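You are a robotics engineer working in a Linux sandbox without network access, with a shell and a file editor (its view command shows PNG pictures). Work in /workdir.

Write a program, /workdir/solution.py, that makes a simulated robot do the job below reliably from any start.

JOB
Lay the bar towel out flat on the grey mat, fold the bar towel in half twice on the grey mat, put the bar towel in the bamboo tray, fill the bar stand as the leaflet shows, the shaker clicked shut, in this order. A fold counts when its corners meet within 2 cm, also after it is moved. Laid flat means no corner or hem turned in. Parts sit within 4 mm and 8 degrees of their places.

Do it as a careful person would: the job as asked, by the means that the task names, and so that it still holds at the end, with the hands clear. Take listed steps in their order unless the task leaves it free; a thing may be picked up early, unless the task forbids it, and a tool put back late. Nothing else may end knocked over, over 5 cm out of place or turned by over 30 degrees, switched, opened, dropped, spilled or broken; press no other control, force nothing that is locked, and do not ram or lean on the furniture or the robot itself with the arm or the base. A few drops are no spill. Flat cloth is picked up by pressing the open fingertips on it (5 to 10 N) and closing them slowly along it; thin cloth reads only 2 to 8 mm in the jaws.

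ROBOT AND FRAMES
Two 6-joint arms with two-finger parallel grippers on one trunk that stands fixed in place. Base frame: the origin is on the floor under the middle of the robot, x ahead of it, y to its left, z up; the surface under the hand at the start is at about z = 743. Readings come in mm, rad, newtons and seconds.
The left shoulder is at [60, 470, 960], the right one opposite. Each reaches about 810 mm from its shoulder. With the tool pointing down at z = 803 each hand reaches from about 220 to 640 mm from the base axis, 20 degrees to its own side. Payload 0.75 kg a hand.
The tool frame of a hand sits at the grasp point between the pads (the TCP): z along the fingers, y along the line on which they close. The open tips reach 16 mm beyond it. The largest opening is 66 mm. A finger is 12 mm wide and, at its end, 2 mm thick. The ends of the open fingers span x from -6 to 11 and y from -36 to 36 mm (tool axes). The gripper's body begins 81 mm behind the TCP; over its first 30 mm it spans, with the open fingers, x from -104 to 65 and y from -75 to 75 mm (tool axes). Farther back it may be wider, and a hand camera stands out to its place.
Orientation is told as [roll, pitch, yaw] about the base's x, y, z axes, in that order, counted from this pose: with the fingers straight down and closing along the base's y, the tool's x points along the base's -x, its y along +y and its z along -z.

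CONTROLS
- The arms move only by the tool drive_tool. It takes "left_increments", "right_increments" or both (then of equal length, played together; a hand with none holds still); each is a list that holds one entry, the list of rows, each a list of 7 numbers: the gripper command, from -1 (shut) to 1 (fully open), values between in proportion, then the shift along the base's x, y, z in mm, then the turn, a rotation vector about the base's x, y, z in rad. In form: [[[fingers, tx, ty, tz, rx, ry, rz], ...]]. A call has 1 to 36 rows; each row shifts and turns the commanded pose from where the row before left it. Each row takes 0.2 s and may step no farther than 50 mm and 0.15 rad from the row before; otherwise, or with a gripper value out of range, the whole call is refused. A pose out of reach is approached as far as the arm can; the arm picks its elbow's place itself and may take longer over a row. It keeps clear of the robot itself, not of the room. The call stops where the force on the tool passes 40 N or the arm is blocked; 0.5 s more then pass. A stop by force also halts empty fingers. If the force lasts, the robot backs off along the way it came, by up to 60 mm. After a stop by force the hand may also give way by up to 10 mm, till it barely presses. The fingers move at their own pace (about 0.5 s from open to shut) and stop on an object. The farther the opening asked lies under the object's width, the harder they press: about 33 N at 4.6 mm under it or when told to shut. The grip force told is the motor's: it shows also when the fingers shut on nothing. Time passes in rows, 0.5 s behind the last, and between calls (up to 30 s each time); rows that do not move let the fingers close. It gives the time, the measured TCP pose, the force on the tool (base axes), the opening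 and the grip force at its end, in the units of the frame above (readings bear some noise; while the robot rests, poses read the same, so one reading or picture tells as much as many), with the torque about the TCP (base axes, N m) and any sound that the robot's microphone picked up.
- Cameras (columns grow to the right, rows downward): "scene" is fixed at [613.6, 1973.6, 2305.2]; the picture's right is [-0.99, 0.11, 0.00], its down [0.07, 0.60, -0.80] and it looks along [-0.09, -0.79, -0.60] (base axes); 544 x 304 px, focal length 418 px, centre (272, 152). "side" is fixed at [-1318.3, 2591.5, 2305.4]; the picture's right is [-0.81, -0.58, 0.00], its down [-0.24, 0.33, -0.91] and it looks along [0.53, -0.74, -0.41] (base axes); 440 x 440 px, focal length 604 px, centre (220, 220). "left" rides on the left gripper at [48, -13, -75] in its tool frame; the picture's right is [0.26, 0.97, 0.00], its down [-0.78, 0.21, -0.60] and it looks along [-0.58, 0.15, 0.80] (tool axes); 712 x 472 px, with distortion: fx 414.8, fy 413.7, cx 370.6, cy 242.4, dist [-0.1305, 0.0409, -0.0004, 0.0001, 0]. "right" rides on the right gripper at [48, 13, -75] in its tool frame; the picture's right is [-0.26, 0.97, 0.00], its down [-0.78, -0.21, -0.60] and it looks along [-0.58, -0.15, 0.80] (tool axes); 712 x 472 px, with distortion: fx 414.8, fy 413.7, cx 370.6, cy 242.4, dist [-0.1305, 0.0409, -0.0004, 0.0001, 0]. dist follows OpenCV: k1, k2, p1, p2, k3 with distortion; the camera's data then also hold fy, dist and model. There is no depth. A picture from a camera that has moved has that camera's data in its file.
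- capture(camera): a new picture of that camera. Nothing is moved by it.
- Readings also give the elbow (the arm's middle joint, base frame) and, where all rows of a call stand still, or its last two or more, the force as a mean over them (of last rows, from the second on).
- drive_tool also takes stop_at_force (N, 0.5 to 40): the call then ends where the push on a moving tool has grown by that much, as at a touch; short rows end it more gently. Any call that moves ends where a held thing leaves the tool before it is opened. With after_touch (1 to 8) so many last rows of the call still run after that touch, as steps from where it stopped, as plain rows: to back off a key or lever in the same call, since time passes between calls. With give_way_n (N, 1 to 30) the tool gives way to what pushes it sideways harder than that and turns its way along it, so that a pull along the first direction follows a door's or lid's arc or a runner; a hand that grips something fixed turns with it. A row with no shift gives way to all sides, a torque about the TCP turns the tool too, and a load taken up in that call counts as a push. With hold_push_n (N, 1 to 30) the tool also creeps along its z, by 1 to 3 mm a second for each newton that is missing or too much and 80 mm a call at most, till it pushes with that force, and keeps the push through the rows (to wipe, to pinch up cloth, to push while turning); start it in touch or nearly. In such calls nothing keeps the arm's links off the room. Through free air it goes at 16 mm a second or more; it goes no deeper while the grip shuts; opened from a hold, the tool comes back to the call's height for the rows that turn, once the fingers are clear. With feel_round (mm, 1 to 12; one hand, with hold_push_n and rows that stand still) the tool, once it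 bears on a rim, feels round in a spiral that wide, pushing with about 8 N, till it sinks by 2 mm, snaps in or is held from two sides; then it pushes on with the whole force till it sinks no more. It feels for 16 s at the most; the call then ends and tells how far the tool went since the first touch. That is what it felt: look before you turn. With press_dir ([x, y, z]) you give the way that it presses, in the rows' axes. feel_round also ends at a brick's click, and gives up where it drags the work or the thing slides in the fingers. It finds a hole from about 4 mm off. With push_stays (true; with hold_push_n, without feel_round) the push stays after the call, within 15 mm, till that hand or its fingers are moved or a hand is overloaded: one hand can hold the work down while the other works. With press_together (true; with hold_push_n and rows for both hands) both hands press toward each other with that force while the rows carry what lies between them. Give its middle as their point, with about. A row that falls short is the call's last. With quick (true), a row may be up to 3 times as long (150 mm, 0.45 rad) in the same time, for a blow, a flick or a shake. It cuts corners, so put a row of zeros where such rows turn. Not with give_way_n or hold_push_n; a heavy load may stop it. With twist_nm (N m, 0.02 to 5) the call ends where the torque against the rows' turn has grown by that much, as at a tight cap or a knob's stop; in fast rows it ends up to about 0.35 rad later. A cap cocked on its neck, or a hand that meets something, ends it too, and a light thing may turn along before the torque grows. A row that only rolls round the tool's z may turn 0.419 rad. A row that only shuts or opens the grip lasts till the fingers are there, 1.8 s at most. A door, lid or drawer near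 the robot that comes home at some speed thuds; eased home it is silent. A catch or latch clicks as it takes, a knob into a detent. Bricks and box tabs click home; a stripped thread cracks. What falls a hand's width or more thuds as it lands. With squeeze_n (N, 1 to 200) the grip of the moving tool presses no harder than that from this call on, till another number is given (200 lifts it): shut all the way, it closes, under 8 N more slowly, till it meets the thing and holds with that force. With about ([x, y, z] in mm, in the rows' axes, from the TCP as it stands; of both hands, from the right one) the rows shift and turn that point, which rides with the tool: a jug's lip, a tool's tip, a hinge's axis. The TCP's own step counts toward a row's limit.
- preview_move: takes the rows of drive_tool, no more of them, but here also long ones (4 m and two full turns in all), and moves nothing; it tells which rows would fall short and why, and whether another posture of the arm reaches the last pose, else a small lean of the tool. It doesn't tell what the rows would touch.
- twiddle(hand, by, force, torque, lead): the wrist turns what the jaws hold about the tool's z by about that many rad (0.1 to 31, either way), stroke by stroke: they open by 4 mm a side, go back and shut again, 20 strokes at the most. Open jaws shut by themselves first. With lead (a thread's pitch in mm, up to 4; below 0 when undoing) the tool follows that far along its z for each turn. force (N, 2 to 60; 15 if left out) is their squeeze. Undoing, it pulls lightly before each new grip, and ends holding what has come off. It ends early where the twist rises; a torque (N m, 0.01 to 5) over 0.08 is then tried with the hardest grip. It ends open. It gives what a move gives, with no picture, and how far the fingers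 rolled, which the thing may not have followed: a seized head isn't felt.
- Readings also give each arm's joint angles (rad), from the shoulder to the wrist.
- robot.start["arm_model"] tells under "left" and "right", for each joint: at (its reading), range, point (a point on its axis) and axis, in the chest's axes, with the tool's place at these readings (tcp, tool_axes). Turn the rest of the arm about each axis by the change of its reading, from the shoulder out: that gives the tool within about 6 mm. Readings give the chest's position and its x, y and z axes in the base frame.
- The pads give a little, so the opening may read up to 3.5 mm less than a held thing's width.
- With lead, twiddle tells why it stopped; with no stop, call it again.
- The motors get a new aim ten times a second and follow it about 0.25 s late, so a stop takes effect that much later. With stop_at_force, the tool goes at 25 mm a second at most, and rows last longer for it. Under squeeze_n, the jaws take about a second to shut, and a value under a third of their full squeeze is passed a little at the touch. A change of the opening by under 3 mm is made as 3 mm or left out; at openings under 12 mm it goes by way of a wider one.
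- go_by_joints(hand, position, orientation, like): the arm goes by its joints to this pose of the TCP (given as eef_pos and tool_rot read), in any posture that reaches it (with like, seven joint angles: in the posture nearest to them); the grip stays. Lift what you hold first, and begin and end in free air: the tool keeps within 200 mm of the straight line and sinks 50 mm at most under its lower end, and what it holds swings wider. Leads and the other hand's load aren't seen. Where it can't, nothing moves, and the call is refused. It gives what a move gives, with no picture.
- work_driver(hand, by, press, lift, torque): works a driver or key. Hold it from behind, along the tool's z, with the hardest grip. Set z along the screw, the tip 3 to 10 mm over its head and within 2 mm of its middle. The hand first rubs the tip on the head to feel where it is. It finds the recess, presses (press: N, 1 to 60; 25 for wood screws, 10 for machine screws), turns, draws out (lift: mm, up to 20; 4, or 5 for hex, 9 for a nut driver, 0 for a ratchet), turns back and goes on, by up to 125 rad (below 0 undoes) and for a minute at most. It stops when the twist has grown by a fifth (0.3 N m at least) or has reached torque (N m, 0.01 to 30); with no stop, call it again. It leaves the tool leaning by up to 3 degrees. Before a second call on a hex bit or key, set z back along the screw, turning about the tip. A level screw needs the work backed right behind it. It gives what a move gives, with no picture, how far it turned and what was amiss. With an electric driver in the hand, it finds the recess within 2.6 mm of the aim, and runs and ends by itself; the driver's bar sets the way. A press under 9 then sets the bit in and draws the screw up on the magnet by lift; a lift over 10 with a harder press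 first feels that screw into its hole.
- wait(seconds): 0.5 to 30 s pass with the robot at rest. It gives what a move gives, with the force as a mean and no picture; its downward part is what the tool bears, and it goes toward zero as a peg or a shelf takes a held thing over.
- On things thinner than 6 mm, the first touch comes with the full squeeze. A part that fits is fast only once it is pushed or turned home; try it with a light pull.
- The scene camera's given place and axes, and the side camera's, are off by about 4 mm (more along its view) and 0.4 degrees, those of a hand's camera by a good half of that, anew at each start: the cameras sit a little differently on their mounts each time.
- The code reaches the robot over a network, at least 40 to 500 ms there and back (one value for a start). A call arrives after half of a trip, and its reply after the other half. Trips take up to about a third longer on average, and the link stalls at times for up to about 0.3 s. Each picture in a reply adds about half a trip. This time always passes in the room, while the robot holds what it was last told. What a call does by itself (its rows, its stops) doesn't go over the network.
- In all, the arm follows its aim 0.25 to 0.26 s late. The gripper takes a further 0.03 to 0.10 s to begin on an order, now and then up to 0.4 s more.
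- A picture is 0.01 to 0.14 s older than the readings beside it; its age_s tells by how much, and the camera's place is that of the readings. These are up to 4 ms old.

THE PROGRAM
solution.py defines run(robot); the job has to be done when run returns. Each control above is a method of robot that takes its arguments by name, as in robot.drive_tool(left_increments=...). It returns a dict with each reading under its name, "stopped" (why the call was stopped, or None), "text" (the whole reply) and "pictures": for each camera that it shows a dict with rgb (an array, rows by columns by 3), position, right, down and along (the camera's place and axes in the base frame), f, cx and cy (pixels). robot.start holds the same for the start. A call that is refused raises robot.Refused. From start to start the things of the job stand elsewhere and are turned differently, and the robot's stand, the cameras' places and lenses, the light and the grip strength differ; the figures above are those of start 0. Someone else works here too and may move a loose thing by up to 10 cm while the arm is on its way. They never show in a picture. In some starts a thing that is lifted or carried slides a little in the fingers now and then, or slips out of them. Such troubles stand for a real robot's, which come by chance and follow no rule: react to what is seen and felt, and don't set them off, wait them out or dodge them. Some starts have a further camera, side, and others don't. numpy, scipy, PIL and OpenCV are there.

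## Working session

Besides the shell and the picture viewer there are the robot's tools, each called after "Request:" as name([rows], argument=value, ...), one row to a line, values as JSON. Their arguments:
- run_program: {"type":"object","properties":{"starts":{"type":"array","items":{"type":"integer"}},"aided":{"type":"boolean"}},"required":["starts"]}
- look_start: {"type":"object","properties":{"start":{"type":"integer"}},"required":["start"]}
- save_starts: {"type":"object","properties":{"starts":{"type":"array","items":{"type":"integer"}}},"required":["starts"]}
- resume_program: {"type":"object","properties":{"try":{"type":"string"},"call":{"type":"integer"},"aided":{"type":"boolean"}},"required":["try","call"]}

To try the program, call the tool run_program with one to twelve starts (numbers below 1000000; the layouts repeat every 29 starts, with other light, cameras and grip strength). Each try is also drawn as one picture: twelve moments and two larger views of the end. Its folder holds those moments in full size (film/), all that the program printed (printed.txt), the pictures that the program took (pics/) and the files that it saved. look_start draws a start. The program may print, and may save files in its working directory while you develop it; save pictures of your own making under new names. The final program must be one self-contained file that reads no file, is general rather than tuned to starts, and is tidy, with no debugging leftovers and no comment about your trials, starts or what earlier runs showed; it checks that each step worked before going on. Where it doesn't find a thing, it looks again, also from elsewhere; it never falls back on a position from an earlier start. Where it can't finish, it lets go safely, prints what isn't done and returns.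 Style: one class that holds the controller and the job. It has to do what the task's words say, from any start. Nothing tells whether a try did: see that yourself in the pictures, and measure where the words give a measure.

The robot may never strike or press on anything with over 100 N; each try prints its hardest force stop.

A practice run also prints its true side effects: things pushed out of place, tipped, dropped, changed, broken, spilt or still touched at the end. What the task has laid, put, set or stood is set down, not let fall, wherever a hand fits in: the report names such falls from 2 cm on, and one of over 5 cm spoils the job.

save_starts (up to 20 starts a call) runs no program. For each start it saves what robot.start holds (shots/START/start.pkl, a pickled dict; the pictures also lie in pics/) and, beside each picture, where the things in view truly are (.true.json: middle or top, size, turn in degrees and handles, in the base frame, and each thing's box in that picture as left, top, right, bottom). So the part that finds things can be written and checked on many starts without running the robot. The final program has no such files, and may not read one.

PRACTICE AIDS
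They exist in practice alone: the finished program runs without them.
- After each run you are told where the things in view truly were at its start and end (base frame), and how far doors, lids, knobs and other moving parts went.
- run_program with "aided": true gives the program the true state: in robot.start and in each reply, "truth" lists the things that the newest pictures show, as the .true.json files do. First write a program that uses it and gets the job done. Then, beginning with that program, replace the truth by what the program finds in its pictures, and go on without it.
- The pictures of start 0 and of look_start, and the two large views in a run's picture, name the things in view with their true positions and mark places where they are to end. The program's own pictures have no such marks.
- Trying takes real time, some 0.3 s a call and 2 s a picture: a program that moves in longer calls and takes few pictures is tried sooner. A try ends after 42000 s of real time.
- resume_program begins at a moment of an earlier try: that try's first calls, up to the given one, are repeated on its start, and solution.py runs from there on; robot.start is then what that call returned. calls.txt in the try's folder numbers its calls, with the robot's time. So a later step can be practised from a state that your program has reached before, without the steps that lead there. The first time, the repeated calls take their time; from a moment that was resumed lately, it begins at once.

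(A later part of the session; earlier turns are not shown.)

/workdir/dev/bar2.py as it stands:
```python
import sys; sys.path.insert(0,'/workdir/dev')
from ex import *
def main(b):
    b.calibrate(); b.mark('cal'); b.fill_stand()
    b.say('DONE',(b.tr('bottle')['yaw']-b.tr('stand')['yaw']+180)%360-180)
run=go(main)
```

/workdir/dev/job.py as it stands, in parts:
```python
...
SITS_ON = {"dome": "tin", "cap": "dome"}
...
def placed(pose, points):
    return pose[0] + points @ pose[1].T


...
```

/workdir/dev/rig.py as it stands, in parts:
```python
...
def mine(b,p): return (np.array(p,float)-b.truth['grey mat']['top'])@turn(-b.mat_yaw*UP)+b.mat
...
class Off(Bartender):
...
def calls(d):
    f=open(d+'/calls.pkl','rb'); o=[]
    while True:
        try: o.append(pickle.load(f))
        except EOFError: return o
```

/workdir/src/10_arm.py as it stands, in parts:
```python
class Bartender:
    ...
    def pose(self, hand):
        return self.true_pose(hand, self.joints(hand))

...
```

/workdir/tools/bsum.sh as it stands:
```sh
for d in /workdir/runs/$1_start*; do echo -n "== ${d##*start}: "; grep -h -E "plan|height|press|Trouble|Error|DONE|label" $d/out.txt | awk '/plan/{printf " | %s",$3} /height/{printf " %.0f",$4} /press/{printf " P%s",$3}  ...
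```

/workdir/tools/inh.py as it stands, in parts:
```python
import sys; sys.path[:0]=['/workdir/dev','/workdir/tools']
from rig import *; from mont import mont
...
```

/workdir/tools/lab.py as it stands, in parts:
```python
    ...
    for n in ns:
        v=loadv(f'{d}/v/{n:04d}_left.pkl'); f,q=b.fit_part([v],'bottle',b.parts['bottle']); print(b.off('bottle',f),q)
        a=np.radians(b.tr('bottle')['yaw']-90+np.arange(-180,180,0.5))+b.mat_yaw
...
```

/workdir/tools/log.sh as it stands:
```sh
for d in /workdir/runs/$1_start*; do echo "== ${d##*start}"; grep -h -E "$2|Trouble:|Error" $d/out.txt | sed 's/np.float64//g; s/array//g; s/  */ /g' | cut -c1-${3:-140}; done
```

Request:
run_program(starts=[0,1,3,4,6,7,8,10,11,12,13,15], aided=true)

```text
start 0: the program ran to its end; ended at 608 s after 328 calls; force stops 0; side effects: none; picture: runs/037_start0/film.png
truly, at the start (base frame, mm): bar towel middle [674.0, -397.0, 763.0], its own corners [[721.0, -451.0, 752.0], [776.0, -385.0, 743.0], [745.0, -347.0, 758.0], [612.0, -490.0, 741.0]], 19% lying open; grey mat top [456.0, -30.0, 743.0], turned -90.0 degrees; towel tray top [392.0, -413.0, 746.0], turned -86.0 degrees; bamboo bar stand middle [597.0, 416.0, 755.0], turned 65.0 degrees; gold shaker tin middle [389.0, 514.0, 790.0], turned -4.0 degrees; gold jigger middle [357.0, 265.0, 777.0], turned -46.0 degrees; small bitters bottle middle [382.0, 429.0, 785.0], turned 95.0 degrees; wooden muddler middle [327.0, 443.0, 802.0], turned -121.0 degrees; gold strainer dome middle [447.0, 260.0, 764.0], turned -162.0 degrees; gold shaker cap middle [418.0, 361.0, 751.0], turned 12.0 degrees
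truly, at the end (base frame, mm): bar towel middle [674.0, -397.0, 763.0], its own corners [[721.0, -451.0, 752.0], [776.0, -385.0, 743.0], [745.0, -347.0, 758.0], [612.0, -490.0, 741.0]], 19% lying open; grey mat top [456.0, -30.0, 743.0], turned -90.0 degrees; towel tray top [392.0, -413.0, 746.0], turned -86.0 degrees; bamboo bar stand middle [597.0, 416.0, 755.0], turned 65.0 degrees; gold shaker tin middle [566.0, 348.0, 798.0], turned -21.0 degrees; gold jigger middle [593.0, 409.0, 785.0], turned -126.0 degrees; small bitters bottle middle [616.0, 457.0, 793.0], turned 66.0 degrees; wooden muddler middle [635.0, 496.0, 810.0], turned -112.0 degrees; gold strainer dome middle [566.0, 348.0, 865.0], turned -141.0 degrees; bamboo tray middle [392.0, -413.0, 751.0], turned -86.0 degrees; leaflet middle [828.0, 170.0, 873.0], turned -88.0 degrees

start 1: the program ran to its end; ended at 381 s after 275 calls; force stops 0; side effects: none; picture: runs/037_start1/film.png
truly, at the start (base frame, mm): bar towel middle [650.0, -393.0, 761.0], its own corners [[687.0, -448.0, 741.0], [747.0, -376.0, 745.0], [728.0, -349.0, 749.0], [567.0, -476.0, 741.0]], 19% lying open; grey mat top [456.0, -30.0, 743.0], turned -90.0 degrees; towel tray top [389.0, -443.0, 746.0], turned -94.0 degrees; bamboo bar stand middle [540.0, 317.0, 755.0], turned -4.0 degrees; gold shaker tin middle [551.0, 453.0, 790.0], turned -63.0 degrees; gold jigger middle [271.0, 284.0, 777.0], turned -27.0 degrees; small bitters bottle middle [371.0, 284.0, 785.0], turned 106.0 degrees; wooden muddler middle [351.0, 413.0, 802.0], turned -104.0 degrees; gold strainer dome middle [380.0, 490.0, 764.0], turned -163.0 degrees; gold shaker cap middle [298.0, 353.0, 751.0], turned 153.0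 degrees; bamboo tray middle [389.0, -443.0, 751.0], turned -94.0 degrees
truly, at the end (base frame, mm): bar towel middle [650.0, -393.0, 761.0], its own corners [[687.0, -448.0, 741.0], [747.0, -376.0, 745.0], [728.0, -349.0, 749.0], [567.0, -476.0, 741.0]], 19% lying open; grey mat top [456.0, -30.0, 743.0], turned -90.0 degrees; towel tray top [389.0, -443.0, 746.0], turned -94.0 degrees; bamboo bar stand middle [540.0, 317.0, 755.0], turned -4.0 degrees; gold shaker tin middle [467.0, 321.0, 798.0], turned -83.0 degrees; gold jigger middle [533.0, 316.0, 785.0], turned -180.0 degrees; small bitters bottle middle [583.0, 313.0, 793.0], turned -8.0 degrees; wooden muddler middle [630.0, 310.0, 810.0], turned -114.0 degrees; gold strainer dome middle [467.0, 321.0, 865.0], turned 156.0 degrees; gold shaker cap middle [467.0, 321.0, 887.0], turned -153.0 degrees; leaflet middle [771.0, 246.0, 873.0], turned -91.0 degrees; bamboo tray middle [389.0, -443.0, 751.0], turned -94.0 degrees

start 3: the program ran to its end; ended at 1013 s after 541 calls; force stops 13, the hardest at 46 N; side effects: none; picture: runs/037_start3/film.png
truly, at the start (base frame, mm): bar towel middle [665.0, -371.0, 761.0], its own corners [[697.0, -425.0, 742.0], [770.0, -352.0, 757.0], [742.0, -324.0, 757.0], [605.0, -469.0, 741.0]], 20% lying open; grey mat top [456.0, -30.0, 743.0], turned -90.0 degrees; towel tray top [378.0, -436.0, 746.0], turned -92.0 degrees; bamboo bar stand middle [557.0, 428.0, 755.0], turned -5.0 degrees; gold shaker tin middle [366.0, 462.0, 790.0], turned -98.0 degrees; gold jigger middle [291.0, 447.0, 777.0], turned -27.0 degrees; small bitters bottle middle [355.0, 279.0, 785.0], turned -124.0 degrees; wooden muddler middle [297.0, 386.0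, 802.0], turned -73.0 degrees; gold strainer dome middle [438.0, 319.0, 764.0], turned -104.0 degrees; gold shaker cap middle [544.0, 309.0, 751.0], turned 163.0 degrees; bamboo tray middle [378.0, -436.0, 751.0], turned -92.0 degrees
truly, at the end (base frame, mm): bar towel middle [665.0, -371.0, 761.0], its own corners [[697.0, -425.0, 742.0], [770.0, -352.0, 757.0], [742.0, -324.0, 757.0], [605.0, -469.0, 741.0]], 20% lying open; grey mat top [456.0, -30.0, 743.0], turned -90.0 degrees; towel tray top [378.0, -436.0, 746.0], turned -92.0 degrees; bamboo bar stand middle [557.0, 428.0, 755.0], turned -5.0 degrees; gold shaker tin middle [485.0, 435.0, 798.0], turned -99.0 degrees; gold jigger middle [551.0, 429.0, 785.0], turned -164.0 degrees; small bitters bottle middle [602.0, 423.0, 793.0], turned -5.0 degrees; wooden muddler middle [647.0, 420.0, 810.0], turned -46.0 degrees; gold strainer dome middle [485.0, 435.0, 865.0], turned -84.0 degrees; gold shaker cap middle [485.0, 435.0, 887.0], turned -175.0 degrees; leaflet middle [818.0, 262.0, 873.0], turned -87.0 degrees; bamboo tray middle [378.0, -436.0, 751.0], turned -92.0 degrees

start 4: the program ran to its end; ended at 382 s after 270 calls; force stops 0; side effects: none; picture: runs/037_start4/film.png
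truly, at the start (base frame, mm): bar towel middle [574.0, -377.0, 762.0], its own corners [[602.0, -438.0, 741.0], [679.0, -386.0, 752.0], [619.0, -339.0, 783.0], [503.0, -465.0, 741.0]], 20% lying open; grey mat top [406.0, 20.0, 743.0], turned -90.0 degrees; towel tray top [351.0, -410.0, 746.0], turned -87.0 degrees; bamboo bar stand middle [532.0, 439.0, 755.0], turned -79.0 degrees; gold shaker tin middle [321.0, 516.0, 790.0], turned 97.0 degrees; gold jigger middle [304.0, 293.0, 777.0], turned -1.0 degrees; small bitters bottle middle [261.0, 349.0, 785.0], turned -117.0 degrees; wooden muddler middle [323.0, 364.0, 802.0], turned -93.0 degrees; gold strainer dome middle [423.0, 384.0, 764.0], turned 87.0 degrees; gold shaker cap middle [534.0, 273.0, 751.0], turned 31.0 degrees; bamboo tray middle [351.0, -410.0, 751.0], turned -87.0 degrees
truly, at the end (base frame, mm): bar towel middle [574.0, -377.0, 762.0], its own corners [[602.0, -438.0, 741.0], [679.0, -386.0, 752.0], [619.0, -339.0, 783.0], [503.0, -465.0, 741.0]], 20% lying open; grey mat top [406.0, 20.0, 743.0], turned -90.0 degrees; towel tray top [351.0, -410.0, 746.0], turned -87.0 degrees; bamboo bar stand middle [532.0, 439.0, 755.0], turned -79.0 degrees; gold shaker tin middle [520.0, 512.0, 798.0], turned 88.0 degrees; gold jigger middle [531.0, 446.0, 785.0], turned 136.0 degrees; small bitters bottle middle [542.0, 395.0, 793.0], turned -77.0 degrees; wooden muddler middle [550.0, 351.0, 810.0], turned -103.0 degrees; gold strainer dome middle [520.0, 512.0, 865.0], turned 98.0 degrees; gold shaker cap middle [520.0, 512.0, 887.0], turned 48.0 degrees; leaflet middle [745.0, 244.0, 873.0], turned -83.0 degrees; bamboo tray middle [351.0, -410.0, 751.0], turned -87.0 degrees

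start 6: the program ran to its end; ended at 427 s after 284 calls; force stops 0; side effects: none; picture: runs/037_start6/film.png
truly, at the start (base frame, mm): bar towel middle [617.0, -292.0, 762.0], its own corners [[663.0, -353.0, 744.0], [723.0, -285.0, 747.0], [682.0, -233.0, 741.0], [563.0, -387.0, 741.0]], 20% lying open; grey mat top [406.0, 20.0, 743.0], turned -90.0 degrees; towel tray top [324.0, -401.0, 746.0], turned -88.0 degrees; bamboo bar stand middle [582.0, 407.0, 755.0], turned -80.0 degrees; gold shaker tin middle [344.0, 326.0, 790.0], turned 48.0 degrees; gold jigger middle [258.0, 311.0, 777.0], turned 94.0 degrees; small bitters bottle middle [446.0, 416.0, 785.0], turned 11.0 degrees; wooden muddler middle [310.0, 413.0, 802.0], turned -106.0 degrees; gold strainer dome middle [389.0, 539.0, 764.0], turned 156.0 degrees; gold shaker cap middle [480.0, 283.0, 751.0], turned 127.0 degrees; bamboo tray middle [324.0, -401.0, 751.0], turned -88.0 degrees
truly, at the end (base frame, mm): bar towel middle [617.0, -292.0, 762.0], its own corners [[663.0, -353.0, 744.0], [723.0, -285.0, 747.0], [682.0, -233.0, 741.0], [563.0, -387.0, 741.0]], 20% lying open; grey mat top [406.0, 20.0, 743.0], turned -90.0 degrees; towel tray top [324.0, -401.0, 746.0], turned -88.0 degrees; bamboo bar stand middle [581.0, 408.0, 755.0], turned -80.0 degrees; gold shaker tin middle [569.0, 481.0, 798.0], turned 78.0 degrees; gold jigger middle [580.0, 416.0, 785.0], turned -115.0 degrees; small bitters bottle middle [588.0, 366.0, 793.0], turned -78.0 degrees; wooden muddler middle [596.0, 320.0, 810.0], turned -118.0 degrees; gold strainer dome middle [569.0, 481.0, 865.0], turned 146.0 degrees; gold shaker cap middle [569.0, 481.0, 887.0], turned 135.0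 degrees; leaflet middle [774.0, 334.0, 873.0], turned -88.0 degrees; bamboo tray middle [324.0, -401.0, 751.0], turned -88.0 degrees

start 7: the program ran to its end; ended at 381 s after 277 calls; force stops 0; side effects: none; picture: runs/037_start7/film.png
truly, at the start (base frame, mm): bar towel middle [628.0, -363.0, 759.0], its own corners [[649.0, -423.0, 741.0], [735.0, -376.0, 762.0], [731.0, -336.0, 753.0], [536.0, -448.0, 741.0]], 22% lying open; grey mat top [406.0, -30.0, 743.0], turned -90.0 degrees; towel tray top [331.0, -431.0, 746.0], turned -87.0 degrees; bamboo bar stand middle [560.0, 375.0, 755.0], turned -62.0 degrees; gold shaker tin middle [309.0, 459.0, 790.0], turned 8.0 degrees; gold jigger middle [305.0, 235.0, 777.0], turned 109.0 degrees; small bitters bottle middle [520.0, 221.0, 785.0], turned 57.0 degrees; wooden muddler middle [285.0, 357.0, 802.0], turned -82.0 degrees; gold strainer dome middle [362.0, 344.0, 764.0], turned -34.0 degrees; gold shaker cap middle [275.0, 307.0, 751.0], turned -90.0 degrees; bamboo tray middle [331.0, -431.0, 751.0], turned -87.0 degrees
truly, at the end (base frame, mm): bar towel middle [628.0, -363.0, 759.0], its own corners [[649.0, -423.0, 741.0], [735.0, -376.0, 762.0], [731.0, -336.0, 753.0], [536.0, -448.0, 741.0]], 22% lying open; grey mat top [406.0, -30.0, 743.0], turned -90.0 degrees; towel tray top [331.0, -431.0, 746.0], turned -87.0 degrees; bamboo bar stand middle [561.0, 375.0, 755.0], turned -62.0 degrees; gold shaker tin middle [526.0, 440.0, 798.0], turned 9.0 degrees; gold jigger middle [557.0, 381.0, 785.0], turned -96.0 degrees; small bitters bottle middle [583.0, 336.0, 793.0], turned -61.0 degrees; wooden muddler middle [602.0, 296.0, 810.0], turned -72.0 degrees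; gold strainer dome middle [526.0, 440.0, 865.0], turned 26.0 degrees; leaflet middle [772.0, 304.0, 873.0], turned -93.0 degrees; bamboo tray middle [331.0, -431.0, 751.0], turned -87.0 degrees

start 8: the program ran to its end; ended at 1043 s after 649 calls; force stops 0; side effects: none; picture: runs/037_start8/film.png
truly, at the start (base frame, mm): bar towel middle [627.0, -422.0, 761.0], its own corners [[629.0, -484.0, 741.0], [732.0, -465.0, 750.0], [615.0, -340.0, 744.0], [592.0, -467.0, 741.0]], 18% lying open; grey mat top [456.0, -30.0, 743.0], turned -90.0 degrees; towel tray top [404.0, -452.0, 746.0], turned -91.0 degrees; bamboo bar stand middle [592.0, 238.0, 755.0], turned -8.0 degrees; gold shaker tin middle [385.0, 305.0, 790.0], turned -3.0 degrees; gold jigger middle [288.0, 280.0, 777.0], turned 5.0 degrees; small bitters bottle middle [445.0, 404.0, 785.0], turned -172.0 degrees; wooden muddler middle [355.0, 376.0, 802.0], turned -86.0 degrees; gold strainer dome middle [325.0, 478.0, 764.0], turned 13.0 degrees; gold shaker cap middle [478.0, 338.0, 751.0], turned 125.0 degrees; bamboo tray middle [404.0, -452.0, 751.0], turned -91.0 degrees
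truly, at the end (base frame, mm): bar towel middle [627.0, -422.0, 761.0], its own corners [[629.0, -484.0, 741.0], [732.0, -465.0, 750.0], [615.0, -340.0, 744.0], [592.0, -467.0, 741.0]], 18% lying open; grey mat top [456.0, -30.0, 743.0], turned -90.0 degrees; towel tray top [404.0, -452.0, 746.0], turned -91.0 degrees; bamboo bar stand middle [592.0, 238.0, 755.0], turned -8.0 degrees; gold shaker tin middle [520.0, 246.0, 798.0], turned 1.0 degrees; gold jigger middle [584.0, 238.0, 785.0], turned -12.0 degrees; small bitters bottle middle [636.0, 231.0, 793.0], turned -7.0 degrees; wooden muddler middle [363.0, 329.0, 752.0], turned -66.0 degrees; gold strainer dome middle [520.0, 246.0, 865.0], turned -15.0 degrees; gold shaker cap middle [520.0, 246.0, 887.0], turned 77.0 degrees; bamboo tray middle [404.0, -452.0, 751.0], turned -91.0 degrees; leaflet middle [822.0, 319.0, 873.0], turned -90.0 degrees

start 10: the program ran to its end; ended at 496 s after 187 calls; force stops 0; side effects: none; picture: runs/037_start10/film.png
truly, at the start (base frame, mm): bar towel middle [662.0, -362.0, 759.0], its own corners [[685.0, -411.0, 743.0], [769.0, -362.0, 745.0], [746.0, -364.0, 790.0], [574.0, -445.0, 741.0]], 21% lying open; grey mat top [456.0, -30.0, 743.0], turned -90.0 degrees; towel tray top [392.0, -456.0, 746.0], turned -84.0 degrees; bamboo bar stand middle [593.0, 341.0, 755.0], turned -101.0 degrees; gold shaker tin middle [478.0, 426.0, 790.0], turned -110.0 degrees; gold jigger middle [294.0, 503.0, 777.0], turned 93.0 degrees; small bitters bottle middle [360.0, 346.0, 785.0], turned 105.0 degrees; wooden muddler middle [344.0, 284.0, 802.0], turned -74.0 degrees; gold strainer dome middle [440.0, 265.0, 764.0], turned 35.0 degrees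; gold shaker cap middle [333.0, 210.0, 751.0], turned 11.0 degrees
truly, at the end (base frame, mm): bar towel middle [662.0, -362.0, 759.0], its own corners [[685.0, -411.0, 743.0], [769.0, -362.0, 745.0], [746.0, -364.0, 790.0], [574.0, -445.0, 741.0]], 21% lying open; grey mat top [456.0, -30.0, 743.0], turned -90.0 degrees; towel tray top [392.0, -456.0, 746.0], turned -84.0 degrees; bamboo bar stand middle [594.0, 340.0, 755.0], turned -102.0 degrees; gold shaker tin middle [460.0, 511.0, 767.0], turned -112.0 degrees; gold jigger middle [294.0, 503.0, 777.0], turned 93.0 degrees; small bitters bottle middle [360.0, 346.0, 785.0], turned 105.0 degrees; wooden muddler middle [344.0, 284.0, 802.0], turned -74.0 degrees; gold strainer dome middle [440.0, 265.0, 764.0], turned 35.0 degrees; gold shaker cap middle [333.0, 210.0, 751.0], turned 11.0 degrees; bamboo tray middle [392.0, -456.0, 751.0], turned -84.0 degrees

start 11: the program ran to its end; ended at 604 s after 405 calls; force stops 8, the hardest at 52 N; side effects: none; picture: runs/037_start11/film.png
truly, at the start (base frame, mm): bar towel middle [650.0, -357.0, 762.0], its own corners [[675.0, -433.0, 741.0], [757.0, -393.0, 748.0], [674.0, -303.0, 741.0], [595.0, -428.0, 741.0]], 18% lying open; grey mat top [456.0, -30.0, 743.0], turned -90.0 degrees; towel tray top [388.0, -423.0, 746.0], turned -95.0 degrees; bamboo bar stand middle [594.0, 351.0, 755.0], turned -60.0 degrees; gold shaker tin middle [416.0, 327.0, 790.0], turned 157.0 degrees; gold jigger middle [312.0, 456.0, 777.0], turned 147.0 degrees; small bitters bottle middle [401.0, 407.0, 785.0], turned -33.0 degrees; wooden muddler middle [285.0, 332.0, 802.0], turned -114.0 degrees; gold strainer dome middle [419.0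, 497.0, 764.0], turned 111.0 degrees; gold shaker cap middle [416.0, 228.0, 751.0], turned -117.0 degrees; bamboo tray middle [388.0, -423.0, 751.0], turned -95.0 degrees
truly, at the end (base frame, mm): bar towel middle [650.0, -357.0, 762.0], its own corners [[675.0, -433.0, 741.0], [757.0, -393.0, 748.0], [674.0, -303.0, 741.0], [595.0, -428.0, 741.0]], 18% lying open; grey mat top [456.0, -30.0, 743.0], turned -90.0 degrees; towel tray top [388.0, -423.0, 746.0], turned -95.0 degrees; bamboo bar stand middle [594.0, 351.0, 755.0], turned -60.0 degrees; gold shaker tin middle [559.0, 416.0, 798.0], turned 167.0 degrees; gold jigger middle [592.0, 358.0, 785.0], turned -96.0 degrees; small bitters bottle middle [617.0, 313.0, 793.0], turned -62.0 degrees; wooden muddler middle [639.0, 275.0, 810.0], turned -104.0 degrees; gold strainer dome middle [559.0, 416.0, 865.0], turned 101.0 degrees; leaflet middle [810.0, 307.0, 873.0], turned -88.0 degrees; bamboo tray middle [388.0, -423.0, 751.0], turned -95.0 degrees

start 12: the program ran to its end; ended at 1171 s after 714 calls; force stops 32, the hardest at 47 N; side effects: bs jigger on the floor; picture: runs/037_start12/film.png
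truly, at the start (base frame, mm): bar towel middle [618.0, -342.0, 762.0], its own corners [[626.0, -412.0, 741.0], [721.0, -370.0, 745.0], [711.0, -289.0, 757.0], [519.0, -365.0, 741.0]], 18% lying open; grey mat top [406.0, 20.0, 743.0], turned -90.0 degrees; towel tray top [343.0, -411.0, 746.0], turned -89.0 degrees; bamboo bar stand middle [589.0, 363.0, 755.0], turned -87.0 degrees; gold shaker tin middle [474.0, 308.0, 790.0], turned -176.0 degrees; gold jigger middle [275.0, 578.0, 777.0], turned 95.0 degrees; small bitters bottle middle [359.0, 334.0, 785.0], turned 52.0 degrees; wooden muddler middle [289.0, 446.0, 802.0], turned -124.0 degrees; gold strainer dome middle [389.0, 466.0, 764.0], turned 32.0 degrees; gold shaker cap middle [304.0, 512.0, 751.0], turned -111.0 degrees
truly, at the end (base frame, mm): bar towel middle [618.0, -342.0, 762.0], its own corners [[626.0, -412.0, 741.0], [721.0, -370.0, 745.0], [711.0, -289.0, 757.0], [519.0, -365.0, 741.0]], 18% lying open; grey mat top [406.0, 20.0, 743.0], turned -90.0 degrees; towel tray top [343.0, -411.0, 746.0], turned -89.0 degrees; bamboo bar stand middle [589.0, 364.0, 755.0], turned -87.0 degrees; gold shaker tin middle [587.0, 438.0, 798.0], turned -155.0 degrees; gold jigger middle [374.0, 538.0, 17.0], turned 76.0 degrees; small bitters bottle middle [359.0, 334.0, 785.0], turned 52.0 degrees; wooden muddler middle [289.0, 446.0, 802.0], turned -124.0 degrees; gold strainer dome middle [587.0, 438.0, 865.0], turned 32.0 degrees; gold shaker cap middle [587.0, 438.0, 887.0], turned -15.0 degrees; leaflet middle [772.0, 330.0, 873.0], turned -88.0 degrees; bamboo tray middle [343.0, -411.0, 751.0], turned -89.0 degrees

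start 13: the program ran to its end; ended at 503 s after 291 calls; force stops 0; side effects: none; picture: runs/037_start13/film.png
truly, at the start (base frame, mm): bar towel middle [665.0, -334.0, 757.0], its own corners [[665.0, -408.0, 741.0], [767.0, -387.0, 762.0], [779.0, -312.0, 741.0], [558.0, -383.0, 741.0]], 22% lying open; grey mat top [456.0, 20.0, 743.0], turned -90.0 degrees; towel tray top [392.0, -389.0, 746.0], turned -89.0 degrees; bamboo bar stand middle [582.0, 377.0, 755.0], turned 119.0 degrees; gold shaker tin middle [398.0, 517.0, 790.0], turned -94.0 degrees; gold jigger middle [259.0, 232.0, 777.0], turned 132.0 degrees; small bitters bottle middle [332.0, 388.0, 785.0], turned -63.0 degrees; wooden muddler middle [344.0, 451.0, 802.0], turned -79.0 degrees; gold strainer dome middle [404.0, 315.0, 764.0], turned 91.0 degrees; gold shaker cap middle [319.0, 321.0, 751.0], turned 10.0 degrees; bamboo tray middle [392.0, -389.0, 751.0], turned -89.0 degrees
truly, at the end (base frame, mm): bar towel middle [665.0, -334.0, 757.0], its own corners [[665.0, -408.0, 741.0], [767.0, -387.0, 762.0], [779.0, -312.0, 741.0], [558.0, -383.0, 741.0]], 22% lying open; grey mat top [456.0, 20.0, 743.0], turned -90.0 degrees; towel tray top [392.0, -389.0, 746.0], turned -89.0 degrees; bamboo bar stand middle [582.0, 377.0, 755.0], turned 119.0 degrees; gold shaker tin middle [619.0, 312.0, 798.0], turned -124.0 degrees; gold jigger middle [586.0, 369.0, 785.0], turned 121.0 degrees; small bitters bottle middle [560.0, 415.0, 793.0], turned 119.0 degrees; wooden muddler middle [539.0, 454.0, 810.0], turned -79.0 degrees; gold strainer dome middle [619.0, 312.0, 865.0], turned 90.0 degrees; gold shaker cap middle [619.0, 312.0, 887.0], turned -111.0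 degrees; bamboo tray middle [392.0, -389.0, 751.0], turned -89.0 degrees; leaflet middle [814.0, 340.0, 873.0], turned -85.0 degrees

start 15: the program ran to its end; ended at 559 s after 422 calls; force stops 8, the hardest at 50 N; side effects: none; picture: runs/037_start15/film.png
truly, at the start (base frame, mm): bar towel middle [577.0, -488.0, 761.0], its own corners [[611.0, -560.0, 741.0], [681.0, -503.0, 741.0], [658.0, -450.0, 742.0], [511.0, -578.0, 741.0]], 20% lying open; grey mat top [406.0, -80.0, 743.0], turned -90.0 degrees; towel tray top [356.0, -472.0, 746.0], turned -91.0 degrees; bamboo bar stand middle [551.0, 321.0, 755.0], turned -87.0 degrees; gold shaker tin middle [409.0, 382.0, 790.0], turned -158.0 degrees; gold jigger middle [336.0, 318.0, 777.0], turned 172.0 degrees; small bitters bottle middle [276.0, 428.0, 785.0], turned -103.0 degrees; wooden muddler middle [407.0, 236.0, 802.0], turned -87.0 degrees; gold strainer dome middle [340.0, 218.0, 764.0], turned 91.0 degrees; bamboo tray middle [356.0, -472.0, 751.0], turned -91.0 degrees
truly, at the end (base frame, mm): bar towel middle [577.0, -488.0, 761.0], its own corners [[611.0, -560.0, 741.0], [681.0, -503.0, 741.0], [658.0, -450.0, 742.0], [511.0, -578.0, 741.0]], 20% lying open; grey mat top [406.0, -80.0, 743.0], turned -90.0 degrees; towel tray top [356.0, -472.0, 746.0], turned -91.0 degrees; bamboo bar stand middle [551.0, 321.0, 755.0], turned -87.0 degrees; gold shaker tin middle [548.0, 394.0, 798.0], turned -158.0 degrees; gold jigger middle [552.0, 328.0, 785.0], turned -54.0 degrees; small bitters bottle middle [554.0, 276.0, 793.0], turned -93.0 degrees; wooden muddler middle [557.0, 232.0, 810.0], turned -92.0 degrees; gold strainer dome middle [548.0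, 394.0, 865.0], turned 90.0 degrees; leaflet middle [766.0, 184.0, 873.0], turned -90.0 degrees; bamboo tray middle [356.0, -472.0, 751.0], turned -91.0 degrees
```

```bash
cd /workdir; bash tools/bsum.sh 037
```

```text
== 0:  | tin -1 | dome <[110] Trouble: the fingers missed the dome stopped in row 2 (left hand): the held thing left the tool; the commanded pose is now the measured one [451.2 258.4 791.3]> | dome 6 7 7 1 P7 | cap 1 P7 | jigger -1 L0 | bottle -1 | muddler -0 <[328] DONE 1.0>
== 1:  | tin -2 | dome 1 P7 | cap -2 P7 | jigger -4 L2 | bottle -2 | muddler -2 <[275] DONE -4.0>
== 10:  | tin <[66] Trouble: the tin is not where it should be None [472.1 426.2 934.5]> | tin <[87] Trouble: the fingers missed the tin None [474.7 426.2 840.9]> | tin <[101] Trouble: the tin is not where it should be None [526.5 506.2 934.8]> | tin <[114] Trouble: the tin is not where it should be None [523.7 503.7 935. ]> | tin <[127] Trouble: the tin is not where it should be None [525.8 505.7 936.4]> | tin <[151] Trouble: the tin slipped or was stopped on its way stopped in row 10 (left hand): the held thing left the tool; the commanded pose is now the measured one [566.9 45> <[169] Trouble: the tin cannot be found None [ 415.1  189.8 1098.3]> <[186] Trouble: the tin cannot be found None [ 415.8  192.4 1096.7]> <    raise Trouble(f"the {' and the '.join(missing)} cannot be found")> <job.Trouble: the tin cannot be found>
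== 11:  | tin -0 | dome 1 P7 | cap 1 P7 P14 P20 P25 P30 1 P7 P14 P20 P25 P30 1 P7 P14 P20 P25 P30 2 P7 P14 P20 P25 P30 2 P7 P14 P20 P25 P30 <[248] Trouble: the cap did not go into its place None [422.7 225.4 755.6]> | cap 1 P7 | jigger -1 L2 | bottle -1 | muddler 0 <[405] DONE -2.0>
== 12:  | tin -1 | dome 1 | cap 1 P7 P14 P20 P25 P30 3 P7 P14 P20 P25 P30 3 P7 P14 P20 P25 P30 3 P7 P14 P20 P25 P30 3 P7 P14 P20 P25 P30 <[242] Trouble: the left hand was stopped on its way down stopped in row 1 (left hand): the force on the tool passed its limit at 45 N (the readings are from after the sto> | cap 2 P7 P14 P20 P25 P30 3 P7 P14 P20 P25 P30 3 P7 P14 P20 P25 P30 6 P7 P14 P20 P25 P30 7 P7 P14 P20 P25 P30 <[366] Trouble: the left hand was stopped on its way down stopped in row 1 (left hand): the force on the tool passed its limit at 45 N (the readings are from after the sto> | cap 2 P7 P14 P20 P25 P30 2 P7 P14 P20 P25 P30 3 P7 P14 P20 P25 P30 7 P7 P14 P20 P25 P30 5 P7 P14 P20 P25 P30 <[502] Trouble: the cap did not go into its place None [312.9 508.7 759.5]> | cap -1 P7 P14 P20 P25 P30 3 P7 P14 P20 P25 P30 3 P7 P14 P20 P25 P30 14 3 P7 P14 P20 P25 P30 <[621] Trouble: the left hand was stopped on its way down stopped in row 1 (left hand): the force on the tool passed its limit at 40 N (the readings are from after the sto> | cap 2 P7 P14 | jigger <[666] Trouble: the jigger is not where it should be None [622.4 451.  940.6]> <[683] Trouble: the jigger cannot be found None [ 412.4  241.5 1094.4]> <[700] Trouble: the jigger cannot be found None [ 413.   241.3 1093.1]> | jigger <[713] Trouble: the jigger is not where it should be None [642.3 458.4 940.9]> <    raise Trouble(f"the {name} is not where it should be")> <job.Trouble: the jigger is not where it should be>
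== 13:  | tin 0 | dome 1 | cap -0 P7 P14 | jigger 22 -0 L-0 | bottle -0 | muddler -1 <[291] DONE 0.0>
== 15:  | tin -1 | dome -2 | cap -3 P7 P14 P20 P25 P30 0 P7 P14 P20 P25 P30 0 P7 P14 P20 P25 P30 0 P7 P14 P20 P25 P30 0 P7 P14 P20 P25 P30 <[251] Trouble: the cap did not go into its place None [235.6 206.2 759.9]> | cap 1 P7 | jigger 13 -1 L0 | bottle -1 | muddler -5 <[422] DONE -6.0>
== 3:  | tin -0 | dome 0 | cap -4 P7 P14 P20 P25 P30 2 P7 P14 P20 P25 P30 2 P7 P14 P20 P25 P30 2 P7 P14 P20 P25 P30 2 P7 P14 P20 P25 P30 <[249] Trouble: the cap did not go into its place None [545.4 310.1 757.2]> | cap 1 P7 P14 P20 P25 P30 1 P7 P14 P20 P25 P30 1 P7 P14 P20 P25 P30 2 P7 P14 P20 P25 P30 1 P7 P14 P20 P25 P30 <[379] Trouble: the cap did not go into its place None [546.6 309.3 756.4]> | cap 1 P7 P14 P20 | jigger -0 L-0 | bottle 1 | muddler -1 <[541] DONE 0.0>
== 4:  | tin -0 | dome 2 | cap 3 P7 | jigger 0 L-1 | bottle 0 | muddler 2 <[270] DONE 2.0>
== 6:  | tin 3 | dome -1 P7 P14 | cap -1 P7 P14 | jigger -8 L-1 | bottle -3 | muddler -4 <[284] DONE 2.0>
== 7:  | tin -2 | dome -1 | cap -1 P7 P14 | jigger -6 L-1 | bottle -1 | muddler -0 <[277] DONE 1.0>
== 8:  | tin 0 | dome 3 P7 | cap 3 P7 | jigger 2 L-1 | bottle <[208] Trouble: the left hand is at the end of its reach None [456.9 398.3 853.9]> L-1 | bottle <[238] Trouble: the left hand cannot reach [455. 398. 838.] None [454.7 398.4 828.5]> L-1 | bottle <[265] Trouble: the left hand is at the end of its reach None [455.9 397.3 836.4]> L-2 | bottle 2 | muddler <[335] Trouble: the left hand cannot reach [369. 374. 925.] None [368.7 375.3 880. ]> | muddler 23 25 24 25 24 <[431] Trouble: the left hand is at the end of its reach None [375.1 380.1 852.8]> | muddler 34 <[479] Trouble: the left hand cannot reach [563. 284. 909.] None [400.5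 372.8 841.4]> | muddler 25 25 25 25 25 <[567] Trouble: the left hand is at the end of its reach None [413.9 366.8 864. ]> | muddler 25 25 25 25 25 <[647] Trouble: the muddler did not go into its place None [428.3 348.9 899.2]> <    raise Trouble(f"the {name} did not go into its place")> <job.Trouble: the muddler did not go into its place>
```

```bash
cd /workdir; awk '/plan cap/{f=1} f' runs/037_start11/out.txt | cut -c1-150 | head -42; grep -h -E "snap|heard|click" runs/037_start{11,3,15}/moves.txt | cut -c1-200
```

```text
[126] plan cap 28.0 [  0. 330. 350.]
[128] check dome [ 0.6 -0.  -0. ] 0.86 [ 0.8 -1.2 -0.8] 0
[130] check cap [ 0.3  0.4 -0. ] 0.51 [1.3 0.3 0.5] 0
[132]    lower [ 1.   0.3 25.5] 0.0 [0.8 0.6 1.5]
[133]    lower [-0.5 -1.2 18. ] 0.0 [ 1.2 -0.7  2.5]
[134]    lower [-0.9  1.1 11.6] 0.0 [-0.5  0.7  2.2]
[135]    lower [ 0.6 -0.2  8. ] 0.0 [ 1.1 -0.4  2.3]
[136]    lower [ 0.9 -0.4  3.5] 0.0 [ 1.8 -0.3  1.7]
[137]    lower [-0.3 -0.1  1.4] 0.0 [ 0.8 -0.4  2.2]
[138]    lower [-0.5 -0.2 -2. ] 0.0 [0.4 0.4 1.2]
[139] grip 32.9 33.6
[139] MARK heldcap t 208.2
[143] held [ 1.3 -0.1 -0.4  0.  -0.2] 0.87 [ 1.5 -0.1 -0.6  0.2 -0.4] 0.89 0
[145]    lower [ 0.   1.3 26.5] 0.0 [1.2 0.2 2.1]
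[146]    lower [ 0.6  0.2 22.4] 0.0 [ 1.7 -0.2  2.2]
[147]    lower [ 0.1  0.2 19.5] 0.0 [ 1.4 -0.3  2. ]
[148]    lower [ 0.4 -0.4 16.1] 0.0 [1.1 0.  3.4]
[149]    lower [-0.4 -0.3 12.4] 0.0 [ 1.4 -0.7  2.5]
[150]    lower [ 0.  -0.3  8.8] 0.0 [ 1.1 -0.9  1.5]
[151]    lower [-0.3 -0.3  5.8] 0.0 [ 1.1 -0.6  1.9]
[152]    lower [0.6 0.1 1.9] 0.0 [ 0.4 -0.3  3.1]
[153]    lower [1.7 0.1 1.2] 1.39 [ 2.5  0.1 14.5]
[154]    lower [1.3 0.1 1. ] 3.28 [ 3.6 -0.7 15.8]
[155]    lower [1.4 0.1 1. ] 5.37 [ 0.4 -0.1 16.2]
[155] height 0 0.99 0
[156] press 7 [-0.7 -0.2 -1.7] [1.5, -0.2, 16.9] 0 None
[157] press 14 [-2.4  0.1 -3.4] [0.7, 0.1, 10.6] 0 None
[158] press 20 [ 0.3 -0.1 -0.1] [-4.0, 0.5, 9.9] 0 None
[159] press 25 [-0.1 -0.1  0.1] [-3.7, 1.0, 7.9] 0 None
[160] press 30 [-0.1  0.2 -0. ] [-2.7, -0.3, 4.5] 0 stopped in row 6 (left hand): the force on the tool passed its limit at 52 N (the readings are fro
[162] held [-1.5  0.  -1.8  0.2  0.1] 0.43 [-0.2  0.  -5.7  0.  -0.6] 0.88 1
[164]    lower [ 0.4 -0.2 27.1] 0.0 [ 1.8 -0.7  1.8]
[165]    lower [-0.3  0.7 23.8] 0.0 [ 1.8 -0.6  1.7]
[166]    lower [ 0.2  0.5 20.5] 0.0 [0.7 0.1 2.2]
[167]    lower [-0.6 -0.4 16.3] 0.0 [ 1.5 -0.2  1.2]
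[168]    lower [-0.1 -0.5 12.9] 0.0 [1.8 0.  2.3]
[169]    lower [0.2 0.2 9.6] 0.0 [ 0.9 -0.1  2.3]
[170]    lower [-0.2  0.2  6.6] 0.0 [ 2.3 -0.2  2.5]
[171]    lower [0.2 0.4 2.7] 0.0 [ 0.5 -1.6  1.6]
[172]    lower [1.4 0.1 1.8] 1.2 [ 2.1 -0.3 12.1]
[173]    lower [ 2.1 -0.2  1.4] 2.89 [ 3.1 -0.1 15.5]
[174]    lower [ 1.9 -0.   1.4] 4.98 [ 1.5 -0.1 15.8]
124 drive_tool {} t 187.9 real 3 ('l', 9, [562.8, 415.7, 892.4], [-7.4, 0.1, 12.0], 25.6)  ['heard: snap']
289 drive_tool {} t 431.8 real 4 ('l', 9, [563.4, 415.4, 894.7], [0.0, -0.1, 11.5], 32.1)  ['heard: snap']
124 drive_tool {} t 234.3 real 2 ('l', 1, [487.7, 433.7, 891.2], [-1.0, -0.5, 16.5], 25.6)  ['heard: snap']
422 drive_tool {} t 783.4 real 4 ('l', 9, [485.6, 434.9, 890.8], [-3.5, 0.9, 9.9], 31.9)  ['heard: snap']
124 drive_tool {} t 170.7 real 1 ('l', 1, [549.4, 394.3, 891.6], [1.9, -0.4, 16.6], 25.6)  ['heard: snap']
290 drive_tool {} t 396.6 real 4 ('l', 9, [551.3, 393.9, 901.1], [-2.1, -0.6, 14.7], 32.2)  ['heard: snap']
```

```bash
cd /workdir && cat > tools/capst.py <<'EOF'
import sys; sys.path[:0]=['/workdir/dev','/workdir/tools']
from rig import *
def nums(l): return np.array([float(x) for x in re.findall(r'-?\d+\.?\d*',l[l.index(']'):])])
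for d in sorted(glob.glob(f'runs/{sys.argv[1]}_start*')):
    b=Off(d); C={c[0]:c for c in calls(d)}; name=None; Ls=open(d+'/out.txt').readlines(); k=0
    for i,l in enumerate(Ls):
        w=l.split()
        if len(w)<3 or not w[0].startswith('['): continue
        n=int(w[0][1:-1])
        if w[1]=='plan': name=w[2]
        if name!=sys.argv[2]: continue
        if w[1]=='held': v=pickle.load(open(f'{d}/v/{n:04d}_left.pkl','rb'))
        if w[1]=='lower': last=nums(l)
        if w[1]=='height' and int(w[2])<2:
            b.truth=v['truth']; c=(mine(b,b.tr(name)['centre'])-v['tool'][0])@v['tool'][1]
            b.now=C[n][3]; cc=placed(b.pose('left'),c); lo=b.tr(SITS_ON[name])
            P=[]
            for m in Ls[i+1:]:
                if m.split()[1]!='press': break
                P.append(nums(m))
            print(d[-7:],w[2],'true off',cc-mine(b,lo['centre']),'est',last[:3],'F',last[4:7],'tilts',b.tr(name).get('tilt'),lo.get('tilt'),'dyaw',(b.tr(name)['yaw']-lo['yaw'])%360,'OK' if not P or P[-1][7] else 'no',[p[3] for p in P])
EOF
python3 tools/capst.py 037 cap | sed 's/np.float64//g'; python3 tools/capst.py 037 dome | sed 's/np.float64//g'
```

```text
_start0 0 true off [ 2.  -0.5 21.9] est [ 1.6 -0.   0.9] F [ 2.  -0.4 15.8] tilts 0 0 dyaw 113.0 OK [(-1.4)]
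_start1 0 true off [ 1.4 -0.5 20.6] est [ 1.9 -0.7 -2.1] F [-1.   1.8 15.5] tilts 0 0 dyaw 57.0 OK [(-2.0)]
start11 0 true off [ 2.  -0.1 22.1] est [1.4 0.1 1. ] F [ 0.4 -0.1 16.2] tilts 0 0 dyaw 164.0 no [(-1.7), (-3.4), (-0.1), (0.1), (-0.0)]
start11 1 true off [ 2.1  0.1 22.9] est [ 1.9 -0.   1.4] F [ 1.5 -0.1 15.8] tilts 1 0 dyaw 169.0 no [(-0.1), (-0.0), (0.2), (0.5), (-0.6)]
start11 0 true off [ 2.5 -0.4 22.1] est [ 2.3 -0.3  1.1] F [ 3.1 -0.7 17. ] tilts 0 0 dyaw 170.0 OK [(-1.2)]
start12 0 true off [ 1.9  0.3 21.6] est [ 2.  -0.2  1.2] F [ 3.7 -1.1 14.9] tilts 0 0 dyaw 279.0 no [(-0.4), (-3.9), (0.1), (-0.2), (0.1)]
start12 1 true off [ 2.4 -1.4 23.9] est [ 2.1 -1.1  2.8] F [ 0.3 -0.5 14. ] tilts 1 0 dyaw 282.0 no [(-0.4), (-0.0), (0.3), (-0.4), (0.0)]
start12 0 true off [ 2.6 -0.  23.1] est [2.  0.3 1.7] F [ 3.9 -1.1 14.2] tilts 0 0 dyaw 281.0 no [(-0.6), (-5.0), (-0.0), (-0.3), (0.1)]
start12 1 true off [ 2.  -0.6 24.1] est [ 2.  -0.3  3.1] F [-0.7 -1.3 13.7] tilts 1 0 dyaw 281.0 no [(-0.2), (0.0), (-0.2), (0.2), (-0.1)]
start12 0 true off [ 3.3 -0.6 22.5] est [ 2.7 -0.3  1.9] F [ 1.2 -1.1 14.7] tilts 0 0 dyaw 282.0 no [(-0.7), (-5.7), (-0.1), (-0.2), (0.3)]
start12 1 true off [ 2.9 -0.1 23.4] est [ 1.8 -0.1  2.3] F [-0.6  0.2 13.3] tilts 2 0 dyaw 281.0 no [(-0.3), (0.2), (-0.1), (0.0), (0.4)]
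start12 0 true off [ 3.2 -1.1 19.1] est [ 2.1 -0.4 -1.4] F [ 0.5 -0.7 13.2] tilts 0 0 dyaw 303.0 no [(-0.3), (-0.1), (0.0), (0.1), (0.5)]
start12 1 true off [ 4.2  0.3 23.8] est [ 2.7 -0.1  3.3] F [ 1.4 -0.7 13.2] tilts 0 0 dyaw 311.0 no [(-0.9), (-0.1), (0.2), (3.9), (-3.7)]
start12 0 true off [ 2.8 -0.1 22.4] est [ 2.1 -0.2  1.9] F [ 1.9 -1.1 14.8] tilts 0 0 dyaw 312.0 OK [(-0.7), (-3.8)]
start13 0 true off [ 2.3 -0.3 20.6] est [ 1.7 -1.  -0. ] F [ 5.6 -0.4 14.4] tilts 1 0 dyaw 159.0 OK [(-1.2), (-1.8)]
start15 0 true off [ 1.6 -0.5 19.4] est [ 2.1 -0.1 -3.2] F [ 1.5  0.9 12.4] tilts 1 0 dyaw 142.0 no [(-4.2), (0.1), (0.0), (-0.0), (0.3)]
start15 1 true off [ 3.   0.4 23.4] est [2.4 0.2 0.4] F [ 2.8  0.1 17.7] tilts 1 0 dyaw 150.0 no [(-0.1), (-0.1), (0.1), (0.2), (0.0)]
start15 0 true off [ 1.7  0.1 22.4] est [1.8 0.1 0.7] F [ 3.  -2.  17.8] tilts 0 0 dyaw 154.0 OK [(-1.1)]
_start3 0 true off [ 1.7 -0.1 19.9] est [ 1.6 -0.3 -3.9] F [-0.4  0.2 16.2] tilts 0 0 dyaw 267.0 no [(-0.2), (0.4), (0.1), (0.7), (1.2)]
_start3 1 true off [ 2.4  1.3 23.4] est [2.4 0.4 1.7] F [-0.7  0.7 16.4] tilts 1 0 dyaw 274.0 no [(-0.5), (-0.0), (0.2), (0.4), (-0.0)]
_start3 0 true off [ 3.  -0.7 22.2] est [2.1 0.4 1.3] F [ 0.7 -0.1 18.9] tilts 2 0 dyaw 269.0 no [(-2.7), (-5.1), (0.6), (-0.2), (1.2)]
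_start3 1 true off [ 2.6  0.7 23. ] est [1.9 0.6 1.5] F [-0.5  0.8 13.9] tilts 3 0 dyaw 269.0 no [(-0.4), (0.1), (0.2), (0.8), (0.5)]
_start3 0 true off [ 2.2 -0.6 22.6] est [2.  0.1 0.8] F [ 0.8 -0.2 18.1] tilts 0 0 dyaw 269.0 OK [(-2.5), (0.1), (-0.3)]
_start4 0 true off [ 3.7  0.4 22.7] est [2.7 0.1 2.9] F [ 2.8  1.1 17.6] tilts 1 0 dyaw 311.0 OK [(-1.8)]
_start6 0 true off [ 1.   0.2 21.1] est [ 1.2  0.  -1.3] F [ 4.1  0.9 13.1] tilts 1 0 dyaw 359.0 OK [(-6.8), (-3.5)]
_start7 0 true off [ 2.2  0.  21.5] est [ 2.8 -0.  -1.2] F [-0.8  0.1 14.3] tilts 2 0 dyaw 212.0 OK [(-3.7), (-0.5)]
_start8 0 true off [ 3.4 -1.8 23.2] est [ 2.  -0.4  2.9] F [-2.1  0.5  8.4] tilts 0 0 dyaw 92.0 OK [(-1.7)]
_start0 0 true off [-0.3  1.3 73.6] est [2.  0.6 6.2] F [ 0.9  1.7 12.7] tilts 0 0 dyaw 240.0 OK []
_start0 1 true off [ 0.5  0.7 75. ] est [ 2.1 -0.5  6.8] F [ 1.3  1.1 10.2] tilts 5 0 dyaw 241.0 OK []
_start1 0 true off [ 3.5 -2.  67.7] est [ 2.5 -0.9  0.6] F [ 0.9  0.2 15.9] tilts 1 0 dyaw 239.0 OK [(-2.4)]
start11 0 true off [ 2.9  0.2 67.5] est [ 2.7 -0.   0.7] F [ 0.8 -0.2 17.9] tilts 0 0 dyaw 294.0 OK [(-0.9)]
start12 0 true off [ 1.  -0.1 66.7] est [1.3 0.4 1.1] F [ 2.7  0.7 15.5] tilts 0 0 dyaw 188.0 OK []
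start13 0 true off [ 2.8 -1.8 66.3] est [ 1.9 -0.3  1.2] F [ 4.8  0.1 13.7] tilts 1 0 dyaw 213.0 OK []
start15 0 true off [ 1.3 -0.8 65.9] est [ 2.5  0.2 -2.1] F [ 1.8 -1.4 18. ] tilts 0 0 dyaw 248.0 OK []
_start3 0 true off [ 2.8 -0.1 66.8] est [2.7 0.  0.5] F [ 1.6 -0.7 19.6] tilts 0 0 dyaw 15.0 OK []
_start4 0 true off [ 2.2  0.4 66.4] est [2.1 0.7 1.6] F [ 1.2 -1.1 17.6] tilts 0 0 dyaw 10.0 OK []
_start6 0 true off [-0.5 -1.5 67.1] est [ 1.7 -0.  -0.6] F [-0.3  1.3 10.9] tilts 0 0 dyaw 66.0 OK [(-1.3), (-1.9)]
_start7 0 true off [ 2.  -0.4 66. ] est [ 2.1 -0.3 -0.7] F [ 0.3  0.3 17.9] tilts 0 0 dyaw 17.0 OK []
_start8 0 true off [ 1.4 -0.6 67.8] est [ 0.8 -0.2  2.8] F [0.7 0.1 8.9] tilts 0 0 dyaw 345.0 OK [(-1.7)]
```

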